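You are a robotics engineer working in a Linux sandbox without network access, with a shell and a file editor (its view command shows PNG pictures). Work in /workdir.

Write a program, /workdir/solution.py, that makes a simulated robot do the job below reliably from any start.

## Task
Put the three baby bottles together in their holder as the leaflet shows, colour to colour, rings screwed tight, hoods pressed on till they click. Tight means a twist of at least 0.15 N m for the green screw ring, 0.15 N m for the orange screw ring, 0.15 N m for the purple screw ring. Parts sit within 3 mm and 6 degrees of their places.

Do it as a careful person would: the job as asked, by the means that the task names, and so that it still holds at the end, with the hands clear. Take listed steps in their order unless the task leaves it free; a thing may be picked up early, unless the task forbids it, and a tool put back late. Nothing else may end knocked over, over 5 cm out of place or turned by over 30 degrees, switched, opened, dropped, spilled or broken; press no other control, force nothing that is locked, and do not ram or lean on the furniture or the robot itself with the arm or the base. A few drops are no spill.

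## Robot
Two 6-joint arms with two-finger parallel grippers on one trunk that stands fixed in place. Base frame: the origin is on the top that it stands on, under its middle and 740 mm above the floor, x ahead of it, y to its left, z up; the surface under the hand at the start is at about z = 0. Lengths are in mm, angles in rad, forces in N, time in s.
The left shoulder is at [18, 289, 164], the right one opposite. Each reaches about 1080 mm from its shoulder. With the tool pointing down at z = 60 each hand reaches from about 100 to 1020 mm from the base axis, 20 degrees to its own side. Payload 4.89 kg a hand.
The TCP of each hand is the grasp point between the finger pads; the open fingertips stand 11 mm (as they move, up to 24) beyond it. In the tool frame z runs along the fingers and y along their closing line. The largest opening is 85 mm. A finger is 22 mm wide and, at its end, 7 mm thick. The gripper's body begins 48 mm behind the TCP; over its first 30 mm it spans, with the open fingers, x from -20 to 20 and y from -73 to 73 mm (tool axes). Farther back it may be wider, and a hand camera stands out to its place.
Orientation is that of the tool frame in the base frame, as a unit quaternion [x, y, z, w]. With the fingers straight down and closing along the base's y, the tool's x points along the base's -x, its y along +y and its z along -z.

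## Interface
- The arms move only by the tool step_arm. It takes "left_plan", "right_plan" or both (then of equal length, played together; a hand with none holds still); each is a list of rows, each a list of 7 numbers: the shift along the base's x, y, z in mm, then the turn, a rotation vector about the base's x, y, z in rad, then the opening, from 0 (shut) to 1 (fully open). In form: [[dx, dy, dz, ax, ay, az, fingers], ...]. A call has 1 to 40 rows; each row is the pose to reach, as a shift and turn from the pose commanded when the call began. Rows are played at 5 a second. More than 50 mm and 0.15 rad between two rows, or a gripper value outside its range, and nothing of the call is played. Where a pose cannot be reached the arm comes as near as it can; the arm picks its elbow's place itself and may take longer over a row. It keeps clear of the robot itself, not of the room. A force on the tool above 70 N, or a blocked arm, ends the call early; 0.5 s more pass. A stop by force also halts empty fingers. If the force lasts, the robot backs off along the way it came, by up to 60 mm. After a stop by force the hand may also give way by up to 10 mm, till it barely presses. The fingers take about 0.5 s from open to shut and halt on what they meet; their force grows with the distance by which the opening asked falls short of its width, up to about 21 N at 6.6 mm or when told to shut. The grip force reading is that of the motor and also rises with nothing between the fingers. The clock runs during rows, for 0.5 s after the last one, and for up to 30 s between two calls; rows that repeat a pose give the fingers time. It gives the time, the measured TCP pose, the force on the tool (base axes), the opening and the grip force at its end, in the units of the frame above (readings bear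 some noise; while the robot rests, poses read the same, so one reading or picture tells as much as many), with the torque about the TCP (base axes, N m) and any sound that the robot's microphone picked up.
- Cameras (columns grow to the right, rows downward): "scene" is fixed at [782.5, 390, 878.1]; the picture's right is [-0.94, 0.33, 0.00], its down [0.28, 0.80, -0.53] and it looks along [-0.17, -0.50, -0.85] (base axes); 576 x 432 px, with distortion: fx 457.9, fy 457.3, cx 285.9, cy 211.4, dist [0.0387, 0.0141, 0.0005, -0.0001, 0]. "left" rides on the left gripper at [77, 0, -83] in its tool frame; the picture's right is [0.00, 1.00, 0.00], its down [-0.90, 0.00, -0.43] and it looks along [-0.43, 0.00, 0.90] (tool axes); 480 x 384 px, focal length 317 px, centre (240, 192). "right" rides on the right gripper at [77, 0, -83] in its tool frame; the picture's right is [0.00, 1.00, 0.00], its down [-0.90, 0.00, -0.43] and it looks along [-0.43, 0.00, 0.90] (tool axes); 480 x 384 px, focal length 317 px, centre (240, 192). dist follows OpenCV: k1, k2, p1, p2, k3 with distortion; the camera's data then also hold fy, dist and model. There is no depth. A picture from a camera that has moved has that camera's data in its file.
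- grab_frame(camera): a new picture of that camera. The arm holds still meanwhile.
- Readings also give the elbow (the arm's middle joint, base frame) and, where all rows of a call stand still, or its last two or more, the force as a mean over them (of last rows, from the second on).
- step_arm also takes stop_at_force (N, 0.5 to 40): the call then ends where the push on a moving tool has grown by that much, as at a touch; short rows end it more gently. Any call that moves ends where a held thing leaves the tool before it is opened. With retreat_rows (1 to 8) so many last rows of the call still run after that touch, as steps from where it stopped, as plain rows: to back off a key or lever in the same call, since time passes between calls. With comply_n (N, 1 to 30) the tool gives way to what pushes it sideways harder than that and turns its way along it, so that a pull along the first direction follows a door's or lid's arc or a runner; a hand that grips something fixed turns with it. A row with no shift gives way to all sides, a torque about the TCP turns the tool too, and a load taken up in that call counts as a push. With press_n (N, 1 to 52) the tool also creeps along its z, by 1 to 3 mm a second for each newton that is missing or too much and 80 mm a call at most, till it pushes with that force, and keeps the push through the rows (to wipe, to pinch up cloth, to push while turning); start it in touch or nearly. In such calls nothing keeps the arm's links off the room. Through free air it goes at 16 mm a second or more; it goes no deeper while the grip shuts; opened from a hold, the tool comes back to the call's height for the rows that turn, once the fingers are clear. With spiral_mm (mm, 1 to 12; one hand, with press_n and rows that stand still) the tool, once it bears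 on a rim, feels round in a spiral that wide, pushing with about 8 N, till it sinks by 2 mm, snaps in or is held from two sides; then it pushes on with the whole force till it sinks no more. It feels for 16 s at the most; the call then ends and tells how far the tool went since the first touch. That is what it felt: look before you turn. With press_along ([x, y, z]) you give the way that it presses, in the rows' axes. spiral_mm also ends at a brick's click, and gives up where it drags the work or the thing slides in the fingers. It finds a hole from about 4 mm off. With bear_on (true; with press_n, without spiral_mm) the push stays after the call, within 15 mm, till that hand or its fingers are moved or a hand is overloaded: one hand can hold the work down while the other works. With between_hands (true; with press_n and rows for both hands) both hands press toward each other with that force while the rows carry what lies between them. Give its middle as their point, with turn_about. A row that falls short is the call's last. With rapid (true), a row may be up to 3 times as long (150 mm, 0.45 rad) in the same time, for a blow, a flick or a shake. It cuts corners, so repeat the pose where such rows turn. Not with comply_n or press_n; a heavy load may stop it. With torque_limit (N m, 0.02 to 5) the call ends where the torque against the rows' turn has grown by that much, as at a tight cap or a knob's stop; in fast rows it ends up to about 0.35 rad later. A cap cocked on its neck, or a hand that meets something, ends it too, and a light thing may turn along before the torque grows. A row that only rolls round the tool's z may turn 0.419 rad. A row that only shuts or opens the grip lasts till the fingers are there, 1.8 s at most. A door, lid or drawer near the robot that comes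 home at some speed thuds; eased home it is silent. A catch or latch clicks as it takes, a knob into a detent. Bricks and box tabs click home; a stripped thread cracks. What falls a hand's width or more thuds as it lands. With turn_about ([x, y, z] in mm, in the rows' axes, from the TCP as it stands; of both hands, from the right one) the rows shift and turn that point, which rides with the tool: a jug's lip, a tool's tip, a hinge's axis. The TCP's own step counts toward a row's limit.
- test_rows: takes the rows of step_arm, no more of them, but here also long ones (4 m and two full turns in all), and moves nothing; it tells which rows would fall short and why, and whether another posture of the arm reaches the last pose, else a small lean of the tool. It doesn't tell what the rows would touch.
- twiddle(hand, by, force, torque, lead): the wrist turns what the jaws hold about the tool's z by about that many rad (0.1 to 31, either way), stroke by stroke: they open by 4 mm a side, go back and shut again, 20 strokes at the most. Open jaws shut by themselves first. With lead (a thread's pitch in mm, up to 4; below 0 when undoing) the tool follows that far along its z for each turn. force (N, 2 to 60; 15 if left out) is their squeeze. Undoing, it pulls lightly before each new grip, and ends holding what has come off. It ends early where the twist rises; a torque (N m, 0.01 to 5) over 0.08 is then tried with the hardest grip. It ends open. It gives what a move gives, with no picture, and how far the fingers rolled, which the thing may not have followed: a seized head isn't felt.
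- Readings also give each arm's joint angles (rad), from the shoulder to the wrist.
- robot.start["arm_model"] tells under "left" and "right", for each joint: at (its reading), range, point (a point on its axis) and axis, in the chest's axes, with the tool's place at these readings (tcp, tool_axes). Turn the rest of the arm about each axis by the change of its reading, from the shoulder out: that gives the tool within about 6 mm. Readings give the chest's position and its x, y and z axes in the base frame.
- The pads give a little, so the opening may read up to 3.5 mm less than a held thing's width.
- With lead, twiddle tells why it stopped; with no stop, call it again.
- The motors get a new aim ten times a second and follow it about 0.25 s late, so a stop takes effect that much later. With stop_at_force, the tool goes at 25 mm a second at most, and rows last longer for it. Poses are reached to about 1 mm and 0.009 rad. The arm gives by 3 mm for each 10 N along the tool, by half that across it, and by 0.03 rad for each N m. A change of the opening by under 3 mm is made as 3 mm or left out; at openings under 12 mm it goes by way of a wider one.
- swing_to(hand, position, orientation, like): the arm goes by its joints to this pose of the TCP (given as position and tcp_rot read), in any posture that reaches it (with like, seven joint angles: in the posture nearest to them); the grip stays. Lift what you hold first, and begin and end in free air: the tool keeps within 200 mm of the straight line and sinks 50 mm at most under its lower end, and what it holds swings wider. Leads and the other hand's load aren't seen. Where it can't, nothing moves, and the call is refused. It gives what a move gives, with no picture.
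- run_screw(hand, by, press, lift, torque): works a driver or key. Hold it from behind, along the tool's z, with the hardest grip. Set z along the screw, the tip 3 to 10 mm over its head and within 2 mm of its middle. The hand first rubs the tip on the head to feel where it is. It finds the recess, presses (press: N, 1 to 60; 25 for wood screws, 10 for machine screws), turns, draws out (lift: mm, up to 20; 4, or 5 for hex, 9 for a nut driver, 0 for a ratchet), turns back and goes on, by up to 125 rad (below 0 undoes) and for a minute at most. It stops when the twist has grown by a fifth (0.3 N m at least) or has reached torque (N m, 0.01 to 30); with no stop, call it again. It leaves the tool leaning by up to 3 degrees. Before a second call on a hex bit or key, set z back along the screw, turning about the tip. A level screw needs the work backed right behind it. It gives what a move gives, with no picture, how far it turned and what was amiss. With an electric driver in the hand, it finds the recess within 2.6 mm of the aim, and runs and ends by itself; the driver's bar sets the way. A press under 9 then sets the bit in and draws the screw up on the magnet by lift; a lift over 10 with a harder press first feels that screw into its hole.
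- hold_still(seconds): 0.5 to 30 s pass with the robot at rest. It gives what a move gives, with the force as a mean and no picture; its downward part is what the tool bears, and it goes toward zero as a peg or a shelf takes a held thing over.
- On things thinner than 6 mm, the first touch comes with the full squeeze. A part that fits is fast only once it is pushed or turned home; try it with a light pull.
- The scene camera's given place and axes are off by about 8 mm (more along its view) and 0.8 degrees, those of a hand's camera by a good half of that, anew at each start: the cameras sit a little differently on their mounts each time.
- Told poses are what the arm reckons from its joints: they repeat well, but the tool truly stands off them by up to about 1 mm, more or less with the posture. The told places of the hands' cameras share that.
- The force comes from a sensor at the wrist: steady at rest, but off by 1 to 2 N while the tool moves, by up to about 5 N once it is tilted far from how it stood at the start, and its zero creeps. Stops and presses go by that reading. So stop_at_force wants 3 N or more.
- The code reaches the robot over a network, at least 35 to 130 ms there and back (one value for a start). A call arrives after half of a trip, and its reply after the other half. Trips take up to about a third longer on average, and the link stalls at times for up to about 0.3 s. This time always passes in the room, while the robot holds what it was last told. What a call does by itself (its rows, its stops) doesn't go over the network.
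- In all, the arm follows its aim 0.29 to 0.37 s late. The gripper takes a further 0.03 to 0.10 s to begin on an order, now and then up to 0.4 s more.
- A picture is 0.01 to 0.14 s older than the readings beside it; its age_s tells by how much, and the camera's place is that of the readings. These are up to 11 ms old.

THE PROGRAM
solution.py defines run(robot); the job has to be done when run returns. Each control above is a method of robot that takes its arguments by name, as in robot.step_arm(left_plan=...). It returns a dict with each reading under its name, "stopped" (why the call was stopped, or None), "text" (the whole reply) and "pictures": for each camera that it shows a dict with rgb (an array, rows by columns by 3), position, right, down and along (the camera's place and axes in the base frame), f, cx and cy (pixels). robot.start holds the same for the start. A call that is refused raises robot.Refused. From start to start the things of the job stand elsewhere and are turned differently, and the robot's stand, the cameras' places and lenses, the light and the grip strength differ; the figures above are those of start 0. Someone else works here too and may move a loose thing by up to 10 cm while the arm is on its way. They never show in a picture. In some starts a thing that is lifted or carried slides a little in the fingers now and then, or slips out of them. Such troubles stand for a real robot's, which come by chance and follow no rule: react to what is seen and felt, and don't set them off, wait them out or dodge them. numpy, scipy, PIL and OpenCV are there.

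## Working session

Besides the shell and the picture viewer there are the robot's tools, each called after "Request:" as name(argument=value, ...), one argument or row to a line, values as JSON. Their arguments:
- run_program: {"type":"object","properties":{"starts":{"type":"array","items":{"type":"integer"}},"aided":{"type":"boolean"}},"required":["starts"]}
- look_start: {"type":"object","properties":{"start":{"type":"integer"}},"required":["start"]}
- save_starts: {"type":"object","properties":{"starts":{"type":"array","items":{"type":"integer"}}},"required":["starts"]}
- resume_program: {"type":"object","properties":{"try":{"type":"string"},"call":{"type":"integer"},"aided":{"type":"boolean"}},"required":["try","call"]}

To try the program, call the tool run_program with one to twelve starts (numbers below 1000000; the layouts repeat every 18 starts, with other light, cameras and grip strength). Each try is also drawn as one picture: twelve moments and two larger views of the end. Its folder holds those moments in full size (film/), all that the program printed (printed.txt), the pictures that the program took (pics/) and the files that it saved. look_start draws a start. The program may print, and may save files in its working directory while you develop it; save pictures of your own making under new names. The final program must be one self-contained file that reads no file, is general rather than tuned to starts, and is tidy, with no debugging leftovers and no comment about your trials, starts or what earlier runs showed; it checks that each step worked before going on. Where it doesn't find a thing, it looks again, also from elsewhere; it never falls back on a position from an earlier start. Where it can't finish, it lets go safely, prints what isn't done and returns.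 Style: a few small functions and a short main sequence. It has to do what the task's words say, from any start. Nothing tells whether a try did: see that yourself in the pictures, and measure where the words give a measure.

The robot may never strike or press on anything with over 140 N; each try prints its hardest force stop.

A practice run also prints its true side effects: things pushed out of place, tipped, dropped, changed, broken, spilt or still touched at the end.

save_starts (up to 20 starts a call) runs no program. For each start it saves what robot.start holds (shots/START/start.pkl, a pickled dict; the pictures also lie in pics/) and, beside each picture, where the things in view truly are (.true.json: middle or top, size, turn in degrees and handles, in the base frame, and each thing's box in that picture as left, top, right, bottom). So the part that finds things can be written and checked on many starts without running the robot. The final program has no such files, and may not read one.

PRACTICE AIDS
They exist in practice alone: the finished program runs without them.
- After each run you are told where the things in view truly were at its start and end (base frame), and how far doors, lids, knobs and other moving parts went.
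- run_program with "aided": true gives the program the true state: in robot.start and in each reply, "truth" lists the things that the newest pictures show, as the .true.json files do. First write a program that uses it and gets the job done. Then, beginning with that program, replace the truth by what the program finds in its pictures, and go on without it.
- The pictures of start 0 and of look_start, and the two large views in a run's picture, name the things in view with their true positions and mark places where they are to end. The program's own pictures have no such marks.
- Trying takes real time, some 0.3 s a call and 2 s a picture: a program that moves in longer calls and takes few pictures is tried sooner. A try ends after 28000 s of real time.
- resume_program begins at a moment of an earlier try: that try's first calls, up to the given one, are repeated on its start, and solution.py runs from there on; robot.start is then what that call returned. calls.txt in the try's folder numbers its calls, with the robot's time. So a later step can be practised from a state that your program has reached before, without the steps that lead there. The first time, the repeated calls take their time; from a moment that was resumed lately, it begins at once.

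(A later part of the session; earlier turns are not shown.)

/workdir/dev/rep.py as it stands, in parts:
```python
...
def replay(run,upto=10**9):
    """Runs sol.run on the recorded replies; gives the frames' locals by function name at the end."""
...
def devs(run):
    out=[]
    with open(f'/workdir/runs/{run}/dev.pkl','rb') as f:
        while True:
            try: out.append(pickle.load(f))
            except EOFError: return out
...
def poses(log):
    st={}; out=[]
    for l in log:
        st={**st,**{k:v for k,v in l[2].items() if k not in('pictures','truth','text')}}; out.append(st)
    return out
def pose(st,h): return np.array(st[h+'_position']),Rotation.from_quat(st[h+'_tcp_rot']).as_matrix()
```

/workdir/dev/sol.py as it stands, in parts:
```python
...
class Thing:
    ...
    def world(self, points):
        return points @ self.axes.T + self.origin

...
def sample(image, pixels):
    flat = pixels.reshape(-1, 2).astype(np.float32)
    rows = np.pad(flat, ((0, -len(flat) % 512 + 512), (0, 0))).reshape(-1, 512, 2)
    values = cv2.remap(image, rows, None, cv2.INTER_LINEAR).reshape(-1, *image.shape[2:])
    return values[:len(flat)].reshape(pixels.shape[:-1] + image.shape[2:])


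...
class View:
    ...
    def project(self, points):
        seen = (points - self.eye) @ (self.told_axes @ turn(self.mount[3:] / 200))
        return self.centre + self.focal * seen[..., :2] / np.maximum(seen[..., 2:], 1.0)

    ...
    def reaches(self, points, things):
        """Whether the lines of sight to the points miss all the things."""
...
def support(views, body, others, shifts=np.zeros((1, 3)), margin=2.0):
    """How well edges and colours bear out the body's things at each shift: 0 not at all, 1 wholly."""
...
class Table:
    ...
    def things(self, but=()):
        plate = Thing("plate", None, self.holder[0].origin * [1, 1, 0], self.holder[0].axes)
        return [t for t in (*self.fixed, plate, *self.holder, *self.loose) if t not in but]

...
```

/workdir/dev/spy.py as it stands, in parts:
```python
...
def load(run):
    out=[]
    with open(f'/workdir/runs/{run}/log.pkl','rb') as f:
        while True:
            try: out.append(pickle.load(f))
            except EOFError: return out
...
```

View /workdir/tmp/a.png

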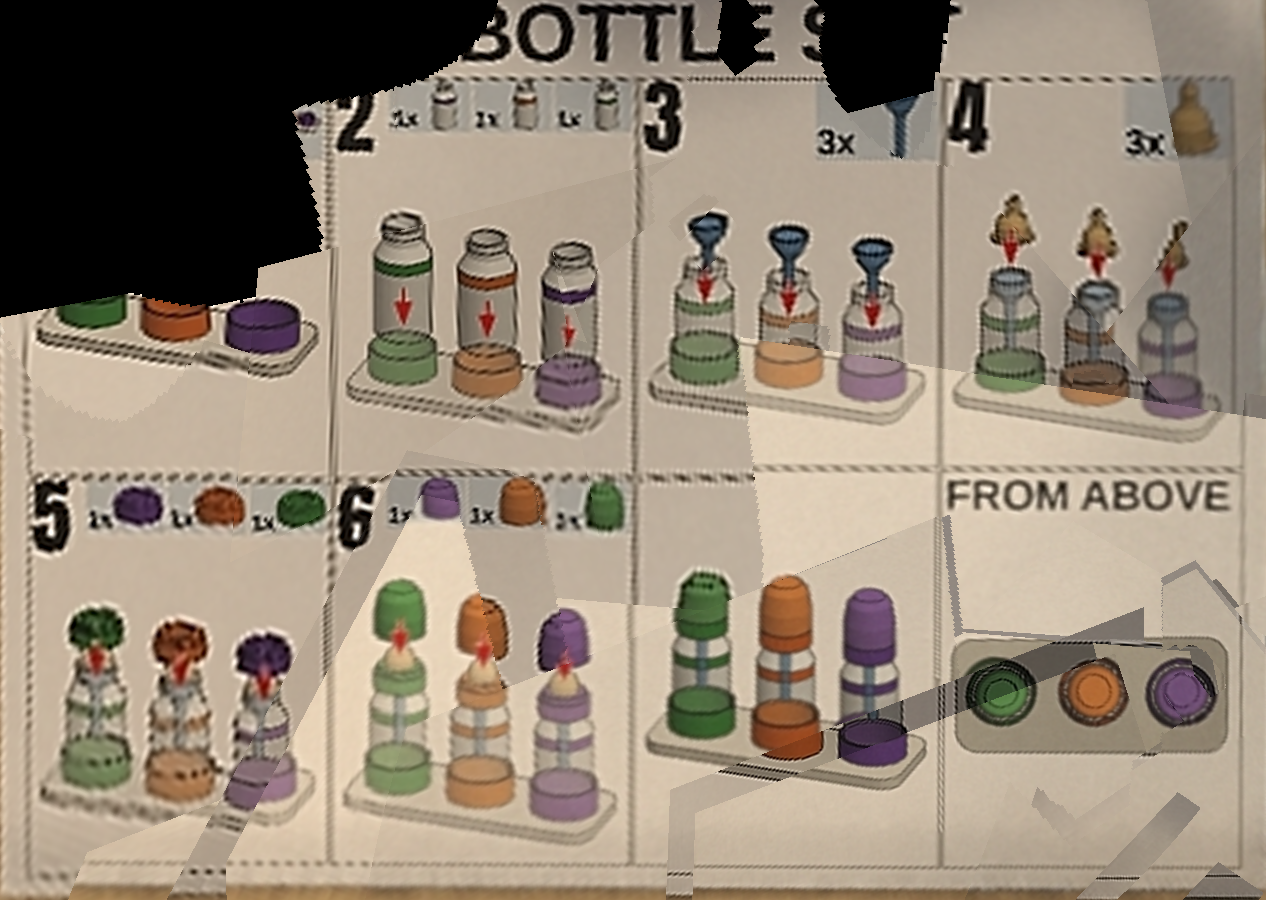

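```bash
cd /workdir; cat > tmp/t.py <<'E'
import sys; sys.path.insert(0,'/workdir/dev')
from rep import *
np.set_printoptions(precision=2,suppress=True,linewidth=220)
for run in ['020_start1','020_start18','020_start21','020_start27']:
    log=spy.load(run); P=poses(log); D=devs(run)
    for i,(n,kw,r,w,cpu) in enumerate(log):
        if '/place/' in w and n=='step_arm' and ('lower' in w and r['stopped'] or 'press' in w):
            h='left' if 'left_plan' in kw else 'right'
            d=[d for d in D if d['n']<=i][-1]
            j=d['n']; st=P[i]; s0=P[j-1]
            tcp,ax=pose(st,h); tcp0,ax0=pose(s0,h)
            tr=log[j][2].get('truth',[])
            kind,col=d['load'][:2]
            held=min([t for t in tr if kind in t['name']],key=lambda t:np.linalg.norm(np.array(t['centre'])-tcp0),default=None)
            bots=min([t for t in tr if 'banded' in t['name'] and t is not held],key=lambda t:np.linalg.norm(np.array(t['centre'])[:2]-tcp0[:2]),default=None)
            off=(np.array(held['centre'])+tcp-tcp0-bots['centre'])[:2] if held and bots else None
            F=np.array(st[h+'_ft_force'])-s0[h+'_ft_force']; M=np.array(st[h+'_moment'])-s0[h+'_moment']
            print(run,i,w[16:],kind,col,'tcp',tcp,'true off',off,'F',F,'M',M,'arm',np.cross(F,M)/(F@F)*1000)
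E
python tmp/t.py; grep -h "lowered" runs/020*/dev.txt | awk '{print}' | sort -k4 | head -0
```

```text
020_start18 503 place/lower/slide/step ring purple tcp [594.6 -45.1 149.1] true off [ 0.9 -1.7] F [ 0.1 -0.1  1. ] M [0.03 0.04 0.02] arm [-41.18  27.45   6.86]
020_start18 508 place/lower/slide/step ring purple tcp [594.  -45.4 148.9] true off [-0.1 -2.1] F [-0.5  1.2  0.2] M [-0.16 -0.05  0.02] arm [ 19.65 -12.72 125.43]
020_start18 509 place/press/step ring purple tcp [588.1 -46.7 140.7] true off [-6.  -3.4] F [6.4 5.  8.5] M [ 0.33 -0.45  0.05] arm [ 29.48  17.98 -32.78]
020_start18 649 place/lower/slide/step hood orange tcp [510.3 -33.5 156.1] true off [ 0.1 -0.3] F [ 0.1 -0.2  0.6] M [0.04 0.   0.01] arm [-4.88 56.1  19.51]
020_start27 323 place/lower/slide/step teat None tcp [375.  -65.4 154.2] true off [-0.5  0.2] F [ 0.  -0.5  1.8] M [ 0.1  -0.02  0.  ] arm [10.32 51.58 14.33]
020_start27 346 place/lower/slide/step ring green tcp [410.   98.5 144.9] true off [ 0.9 -2. ] F [ 0.3 -0.2  1.1] M [ 0.12  0.02 -0.01] arm [-14.93 100.75  22.39]
020_start27 351 place/lower/slide/step ring green tcp [410.   98.6 145. ] true off [ 0.2 -1.5] F [-0.3 -0.3  0.9] M [ 0.09 -0.03  0.01] arm [24.24 84.85 36.36]
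020_start27 352 place/press/step ring green tcp [404.1  93.2 140.6] true off [-5.7 -6.9] F [4.9 1.6 5.9] M [ 0.23 -0.53 -0.01] arm [ 50.68  22.91 -48.31]
020_start27 375 place/lower/slide/step ring orange tcp [388.9  11.2 149. ] true off [ 0.1 -1.9] F [ 0.8 -0.5  1.5] M [0.12 0.11 0.01] arm [-54.14  54.78  47.13]
020_start27 380 place/lower/slide/step ring orange tcp [388.7  12.  140.3] true off [-0.5 -0.8] F [0.3 0.2 1.5] M [-0.01 -0.03  0.04] arm [ 22.27 -11.34  -2.94]
020_start27 490 place/lower/slide/step ring purple tcp [372.2 -70.4 140.7] true off [-0.9  0.4] F [0.2 0.  0.7] M [ 0.02  0.01 -0.01] arm [-13.21  30.19   3.77]
```

```bash
cd /workdir; for r in 18 21 27; do echo == $r; grep -v "start \[\|stroke\|^  load\|holder \[\|  click\|touch\|found\|snap" runs/020_start$r/dev.txt | cut -c1-150 | sed -n '/plan teat/,$p' | head -70; done
```

```text
== 18
plan teat green left [375.9 107.7  22. ] [  0.   0. 330. 322.] 11.4
  gripped 23.0 4.1
  lowered [-0.1  0.3 -0.2] [-0.6  0.1  1.8]
  verify [-0.6  0.4  0.2] 1.6 0.56
plan teat orange left [ 597.3 -395.9   22. ] [  0.  30. 308. 330.] 8.9
  gripped 23.0 5.0
  lowered [-0.   0.6 -0.6] [ 0.3 -0.2  1.6]
  verify [ 1.7 -0.2 -0.9] 4.2 0.46
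plan teat purple left [ 662.3 -360.    22. ] [  0.  30. 315. 330.] 8.7
  gripped 23.8 3.6
  lowered [-0.5 -0.5 -0.5] [-0.4 -0.3  2.5]
  verify [-0.2 -1.3  1.8] 3.2 0.52
plan ring green left [538.4 110.4  11. ] [  0.   0. 315. 322.] 10.0
  gripped 47.5 32.1
  lowered [ 0.6  0.2 -0.4] [-0.9  0.   2.9]
  verify [0.1 0.4 0.5] 2.1 0.88
plan ring orange left [539.2 170.   11. ] [  0.   0. 352. 330.] 11.0
  gripped 47.9 31.4
  lowered [-0.5 -0.1 -0.2] [-0.7  0.4  3.8]
  verify [-0.8 -0.5  0.3] 1.6 0.87
plan ring purple left [473.4 109.6  11. ] [  0.   0. 315. 330.] 10.8
  gripped 48.2 31.5
  [503] persist/fit/place/lower/slide/step: stopped in row 5 (left hand): the force on the tool changed by as much as was asked []
  lowered [0.6 0.3 8.2] [-0.5  0.   0.7]
  [508] persist/fit/place/lower/slide/step: stopped in row 5 (left hand): the force on the tool changed by as much as was asked []
  lowered [-0. -0.  8.] [-0.9  0.5  0.1]
  verify [-0.   2.2  0. ] 2.5 0.88
plan hood green left [494.3 230.7  23. ] [  0.   0.  30. 322.] 11.3
  gripped 46.4 10.2
  lowered [ 0.3 -0.2  0.3] [ 0.2 -0.9  2.2]
  verify [-0.4  0.3  1.5] 0.7 0.8
  [629] persist/click/slide/step: stopped in row 10 (left hand): the force on the tool changed by as much as was asked []
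plan hood orange left [473.8 169.7  23. ] [  0.   0. 352. 330.] 11.1
  gripped 46.1 9.4
  [649] persist/fit/place/lower/slide/step: stopped in row 7 (left hand): the force on the tool changed by as much as was asked []
  lowered [ 0.3 -0.1  0.6] [-0.1 -0.7  1.6]
  verify [-0.1  0.1  2.6] 0.2 0.74
  [658] persist/click/slide/step: stopped in row 10 (left hand): the force on the tool changed by as much as was asked []
plan hood purple left [434.  230.4  23. ] [  0.   0. 352. 330.] 11.1
  gripped 46.1 8.8
  lowered [ 0.5 -0.1  0.4] [ 0.2 -0.9  4. ]
  verify [0.3 0.2 1.9] 0.3 0.78
  [687] persist/click/slide/step: stopped in row 10 (left hand): the force on the tool changed by as much as was asked []
== 21
plan teat purple right [ 645.  -342.8   22. ] [  0.   0. 352.  30.] 11.2
  gripped 23.7 4.1
  lowered [ 0.1  0.4 -0.4] [-0.1  0.   1.7]
  verify [-0.5  0.1  1.9] 3.4 0.69
plan teat orange right [ 547.  -333.8   22. ] [  0.  15. 352.  30.] 9.4
  gripped 23.7 3.7
  lowered [ 0.6 -0.4 -0.3] [-1.1 -0.4  4.2]
  verify [ 0.8 -0.3  2.4] 2.6 0.69
plan teat green right [ 547.  -333.8   22. ] [  0.   0. 352.  22.] 11.0
  gone teat None [ 547.  -333.8   22. ] 0.03
TROUBLE things at the teat are not where they were
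look [ 547.  -333.8    0. ] [('teat', None)]
look [ 610. -390.    0.] [('teat', None)]
look [ 380. -390.    0.] [('teat', None)]
look [ 610. -130.    0.] [('teat', None)]
look [ 380. -130.    0.] [('teat', None)]
plan teat green left [409.3  98.6  22. ] [  0.   0. 330. 330.] 11.0
  gripped 23.7 4.1
  lowered [-0.2 -0.4 -0.1] [0.4 0.4 1.4]
  verify [-1.1 -0.5  1.3] 2.4 0.63
plan ring green left [543.6 105.   11. ] [  0.   0. 315. 330.] 10.7
  gripped 47.7 40.4
  lowered [0.4 0.7 0. ] [1.3 0.4 2.4]
  verify [-0.3  1.2  1. ] 1.0 0.89
plan ring orange left [540.9 169.7  11. ] [  0.   0. 352. 330.] 11.0
  gripped 47.1 40.4
  lowered [ 0.  -0.2 -0.2] [-0.1  1.   2.5]
  verify [-0.2 -0.4  0.9] 0.6 0.89
plan ring purple left [475.4 109.3  11. ] [  0.   0. 315. 322.] 11.1
  gripped 48.9 40.5
  lowered [-0.  -0.  -0.1] [-0.3  0.1  2.7]
  verify [-0.9  0.9  1. ] 0.8 0.9
plan hood green left [495.8 230.2  23. ] [  0.   0.  30. 330.] 11.0
  gripped 45.9 11.1
  lowered [ 0.6 -0.2  0.2] [-0.1  0.2  3. ]
  verify [-0.1 -0.4  1.8] 0.2 0.82
  [660] persist/click/slide/step: stopped in row 10 (left hand): the force on the tool changed by as much as was asked []
plan hood orange left [475.5 169.3  23. ] [  0.   0. 352. 330.] 11.1
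  gripped 45.9 9.7
  lowered [-0.2  0.3  0.6] [0.6 0.2 2.4]
  verify [-0.9  0.3  2.7] 0.2 0.74
  [688] persist/click/slide/step: stopped in row 10 (left hand): the force on the tool changed by as much as was asked []
plan hood purple left [436.  230.4  23. ] [  0.   0. 352. 322.] 11.3
  gripped 45.9 9.2
  lowered [ 0.2 -0.2  0.1] [ 0.2 -0.1  2.6]
  verify [-0.5  0.3  2.4] 0.0 0.8
  [717] persist/click/slide/step: stopped in row 10 (left hand): the force on the tool changed by as much as was asked []
== 27
plan teat green left [ 599.3 -148.8   22. ] [  0.  15. 322. 338.] 9.0
  gripped 23.6 4.6
  lowered [ 0.1  0.1 -0.4] [-0.1 -0.4  1.3]
  verify [ 0.7 -0.8  0.5] 1.6 0.57
plan teat orange left [ 599.3 -148.9   22. ] [  0.  15.   0. 322.] 8.8
  gripped 22.0 0.0
  gap 22.0 0.0
TROUBLE the teat has left the fingers
look [ 593.9 -149.     0. ] [('teat', None)]
  gone teat None [ 599.5 -148.6   22. ] 0.01
plan teat orange left [ 661.8 -106.6   22. ] [  0.  15. 330. 322.] 8.8
  gripped 23.6 4.2
  lowered [-0.4 -0.1 -0. ] [0.3 0.2 1.1]
  verify [-0.5 -0.3  0.2] 1.2 0.58
plan teat purple left [ 661.8 -106.6   22. ] [  0.   0. 330. 315.] 10.5
  gone teat None [ 661.8 -106.6   22. ] 0.02
TROUBLE things at the teat are not where they were
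look [ 661.8 -106.6    0. ] [('teat', None)]
look [ 610. -130.    0.] [('teat', None)]
look [610. 130.   0.] [('teat', None)]
look [ 380. -130.    0.] [('teat', None)]
look [ 610. -390.    0.] [('teat', None)]
look [380. 130.   0.] [('teat', None)]
plan teat purple left [93.  95.6 22. ] [  0.   0. 218. 315.] 11.5
  gripped 23.9 3.3
  [323] persist/fit/place/lower/slide/step: stopped in row 7 (left hand): the force on the tool changed by as much as was asked []
  lowered [ 0.7 -0.2 -0.4] [0.1 0.3 1.8]
  verify [-0.6 -0.4  1.1] 1.3 0.57
plan ring green left [361.5 224.8  11. ] [  0.   0. 345. 338.] 11.8
  gripped 47.5 32.8
  [346] persist/fit/place/lower/slide/step: stopped in row 7 (left hand): the force on the tool changed by as much as was asked []
  lowered [0.1 0.2 4. ] [0.5 0.5 1.8]
  [351] persist/fit/place/lower/slide/step: stopped in row 7 (left hand): the force on the tool changed by as much as was asked []
  lowered [0.1 0.3 4.1] [0.1 0.2 1.1]
  verify [-5.9 -3.2  0.6] 0.8 0.86
TROUBLE the ring does not sit in its place
plan ring orange left [210.4 204.7  11. ] [  0.   0. 338. 322.] 11.9
  gripped 48.1 31.8
  [375] persist/fit/place/lower/slide/step: stopped in row 5 (left hand): the force on the tool changed by as much as was asked []
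  lowered [ 0.3 -0.1  8.8] [ 0.5 -0.1  1.7]
  [380] persist/fit/place/lower/slide/step: stopped in row 7 (left hand): the force on the tool changed by as much as was asked []
  lowered [0.1 0.7 0.1] [0.3 0.5 2. ]
  verify [-1.3  1.   1.5] 0.5 0.9
plan ring purple left [186.7 129.7  11. ] [  0.   0. 322. 315.] 11.7
  gripped 48.8 33.4
  [490] persist/fit/place/lower/slide/step: stopped in row 7 (left hand): the force on the tool changed by as much as was asked []
  lowered [0.6 0.2 0.2] [0.1 1.  1.6]
  verify [-1.   0.3  1. ] 0.6 0.89
plan ring green left [404.4  94.9 128.6] [  1.   0. 330.  15.] 8.9
  gripped 48.1 32.8
  lowered [-0.1 -0.5  0.8] [ 1.5 -1.6  3.3]
  verify [-0.8 -0.   0.4] 1.1 0.89
plan hood orange left [144.2 172.6  23. ] [  0.   0. 322. 322.] 12.0
  gripped 46.4 9.7
  lowered [ 0.7 -0.4  0.1] [1.1 1.6 4.5]
  verify [-0.7 -0.4  2. ] 0.6 0.67
  [719] persist/click/slide/step: stopped in row 10 (left hand): the force on the tool changed by as much as was asked []
plan hood green left [115.9 229.4  23. ] [  0.  15.  68. 330.] 11.7
  gripped 46.4 9.7
  lowered [ 0.3  0.  -0.1] [0.1 0.7 4.2]
  verify [-0.2 -1.1  2.3] 0.1 0.84
  [748] persist/click/slide/step: stopped in row 10 (left hand): the force on the tool changed by as much as was asked []
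plan hood purple left [ 61.8 193.9  23. ] [  0.  15.  30. 308.] 11.4
  gripped 46.4 9.0
  lowered [0.9 0.2 0.5] [-0.2  1.   4.3]
  verify [ 0.2 -0.6  2.4] 0.1 0.81
  [778] persist/click/slide/step: stopped in row 10 (left hand): the force on the tool changed by as much as was asked []
```

```bash
cd /workdir; cat > tmp/t.py <<'E'
import sys; sys.path.insert(0,'/workdir/dev')
from rep import *
import contextlib, io
np.set_printoptions(precision=2,suppress=True,linewidth=220)
run=sys.argv[1]
old=sol.grip_pose
def gp(cell,plan,views):
    p=plan.part; o=cell.table.things(but=[p]); v=views[0]
    pts=p.world(p.shape.skin[::3]); ip=sample(v.free,v.project(pts))
    print('SHOW',cell.hands[0].robot.n,p.kind,round(ip.mean(),2),round((ip*v.reaches(pts,o)).mean(),2),support(views,[p],o),file=sys.stderr)
    return old(cell,plan,views)
sol.grip_pose=gp
oldp=sol.place; oldc=sol.check_load; st={}
def pl(cell,hand,goal,like):
    st['cell']=cell
    try: return oldp(cell,hand,goal,like)
    finally: st.clear()
def cl(hand,view):
    if st:
        t=st['cell'].table; o=[*t.fixed,*t.loose,*hand.held.pieces]
        print('HOVER',hand.load.kind,support([view],t.holder,o,np.array([[0,0,0],[3,0,0],[0,3,0],[10,0,0],[0,10,0],[-20,0,0],[0,-20,0],[40,40,0.]])),file=sys.stderr)
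    return oldc(hand,view)
sol.place=pl; sol.check_load=cl
with contextlib.redirect_stdout(io.StringIO()): replay(run)
E
(python tmp/t.py 020_start27 2> tmp/o1.txt &  python tmp/t.py 020_start18 2> tmp/o2.txt; wait); grep SHOW tmp/o1.txt | tr '\n' ';'; echo; grep SHOW tmp/o2.txt | tr '\n' ';'; echo; grep -h HOVER tmp/o1.txt tmp/o2.txt
```

```text
SHOW 61 bottle 1.0 1.0 [0.53];SHOW 63 bottle 1.0 1.0 [0.77];SHOW 84 bottle 1.0 1.0 [0.76];SHOW 86 bottle 1.0 1.0 [0.75];SHOW 108 bottle 1.0 1.0 [0.58];SHOW 110 bottle 1.0 1.0 [0.64];SHOW 132 vent 1.0 1.0 [0.82];SHOW 134 vent 1.0 1.0 [0.82];SHOW 157 vent 1.0 1.0 [0.84];SHOW 159 vent 1.0 1.0 [0.85];SHOW 181 vent 1.0 1.0 [0.8];SHOW 183 vent 1.0 1.0 [0.86];SHOW 205 teat 1.0 0.4 [0.32];SHOW 207 teat 1.0 0.4 [0.34];SHOW 228 teat 1.0 0.4 [-0.];SHOW 230 teat 1.0 0.4 [-0.];SHOW 248 teat 1.0 0.4 [0.29];SHOW 250 teat 1.0 0.4 [0.28];SHOW 271 teat 1.0 1.0 [0.];SHOW 311 teat 1.0 1.0 [0.47];SHOW 313 teat 1.0 1.0 [0.52];SHOW 334 ring 1.0 1.0 [0.84];SHOW 336 ring 1.0 1.0 [0.8];SHOW 363 ring 1.0 1.0 [0.81];SHOW 365 ring 1.0 1.0 [0.78];SHOW 478 ring 1.0 1.0 [0.84];SHOW 480 ring 1.0 1.0 [0.84];SHOW 587 ring 1.0 0.89 [0.87];SHOW 589 ring 1.0 0.85 [0.83];SHOW 698 hood 1.0 1.0 [0.82];SHOW 700 hood 1.0 1.0 [0.77];SHOW 727 hood 1.0 1.0 [0.85];SHOW 729 hood 1.0 1.0 [0.86];SHOW 756 hood 1.0 1.0 [0.83];SHOW 758 hood 1.0 1.0 [0.88];
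SHOW 59 bottle 1.0 1.0 [0.71];SHOW 61 bottle 1.0 1.0 [0.74];SHOW 82 bottle 1.0 1.0 [0.46];SHOW 84 bottle 1.0 1.0 [0.68];SHOW 105 bottle 1.0 1.0 [0.7];SHOW 107 bottle 1.0 1.0 [0.73];SHOW 129 vent 1.0 1.0 [0.77];SHOW 131 vent 1.0 1.0 [0.84];SHOW 153 vent 1.0 1.0 [0.82];SHOW 155 vent 1.0 0.9 [0.82];SHOW 177 vent 1.0 1.0 [0.66];SHOW 179 vent 1.0 1.0 [0.85];SHOW 201 teat 1.0 1.0 [0.45];SHOW 203 teat 1.0 1.0 [0.47];SHOW 224 teat 1.0 1.0 [0.4];SHOW 226 teat 1.0 1.0 [0.7];SHOW 247 teat 1.0 1.0 [0.5];SHOW 249 teat 1.0 1.0 [0.67];SHOW 270 ring 1.0 1.0 [0.73];SHOW 272 ring 1.0 1.0 [0.75];SHOW 380 ring 1.0 1.0 [0.79];SHOW 382 ring 1.0 1.0 [0.79];SHOW 491 ring 1.0 1.0 [0.76];SHOW 493 ring 1.0 1.0 [0.76];SHOW 608 hood 1.0 1.0 [0.73];SHOW 610 hood 1.0 1.0 [0.77];SHOW 637 hood 1.0 1.0 [0.82];SHOW 639 hood 1.0 1.0 [0.81];SHOW 666 hood 1.0 1.0 [0.83];SHOW 668 hood 1.0 1.0 [0.84];
HOVER bottle [0.9  0.6  0.55 0.23 0.26 0.14 0.09 0.01]
HOVER bottle [ 0.79  0.55  0.48  0.26  0.21  0.15  0.09 -0.04]
HOVER bottle [0.8  0.45 0.53 0.14 0.28 0.08 0.06 0.1 ]
HOVER vent [0.67 0.39 0.38 0.16 0.19 0.14 0.1  0.05]
HOVER vent [0.59 0.55 0.52 0.25 0.31 0.12 0.14 0.01]
HOVER vent [0.66 0.49 0.36 0.15 0.16 0.05 0.19 0.04]
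HOVER teat [0.75 0.5  0.5  0.2  0.23 0.1  0.06 0.04]
HOVER teat [0.7  0.45 0.43 0.17 0.17 0.07 0.04 0.03]
HOVER teat [0.75 0.48 0.43 0.21 0.17 0.1  0.05 0.02]
HOVER ring [0.7  0.44 0.49 0.15 0.27 0.06 0.09 0.01]
HOVER ring [0.69 0.42 0.47 0.15 0.27 0.07 0.09 0.01]
HOVER ring [0.74 0.48 0.48 0.21 0.23 0.05 0.06 0.05]
HOVER ring [0.74 0.48 0.53 0.2  0.24 0.05 0.06 0.06]
HOVER ring [0.78 0.52 0.46 0.23 0.19 0.08 0.02 0.01]
HOVER ring [0.66 0.43 0.45 0.2  0.26 0.1  0.04 0.04]
HOVER hood [0.79 0.52 0.49 0.26 0.25 0.06 0.06 0.07]
HOVER hood [0.76 0.46 0.52 0.18 0.26 0.06 0.07 0.02]
HOVER hood [0.75 0.42 0.43 0.16 0.2  0.06 0.07 0.  ]
HOVER bottle [0.82 0.5  0.46 0.18 0.21 0.13 0.02 0.  ]
HOVER bottle [ 0.81  0.51  0.49  0.26  0.21  0.11  0.08 -0.02]
HOVER bottle [ 0.74  0.51  0.44  0.25  0.22  0.13  0.09 -0.  ]
HOVER vent [0.68 0.58 0.49 0.27 0.19 0.12 0.06 0.05]
HOVER vent [0.69 0.7  0.41 0.3  0.16 0.15 0.13 0.08]
HOVER vent [ 0.75  0.59  0.44  0.19  0.19  0.15  0.07 -0.01]
HOVER teat [ 0.73  0.52  0.45  0.22  0.17  0.15 -0.   -0.  ]
HOVER teat [ 0.66  0.49  0.42  0.21  0.12  0.1   0.02 -0.01]
HOVER teat [0.65 0.48 0.41 0.16 0.13 0.09 0.05 0.02]
HOVER ring [ 0.7   0.53  0.45  0.2   0.18  0.15 -0.02 -0.02]
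HOVER ring [ 0.75  0.54  0.45  0.21  0.21  0.11  0.04 -0.03]
HOVER ring [ 0.71  0.47  0.52  0.19  0.22  0.11  0.04 -0.01]
HOVER ring [ 0.7   0.44  0.5   0.19  0.22  0.11  0.04 -0.  ]
HOVER hood [ 0.76  0.56  0.47  0.24  0.19  0.15  0.01 -0.02]
HOVER hood [ 0.79  0.54  0.45  0.22  0.21  0.12  0.04 -0.02]
HOVER hood [ 0.8   0.53  0.48  0.23  0.22  0.1   0.06 -0.  ]
```

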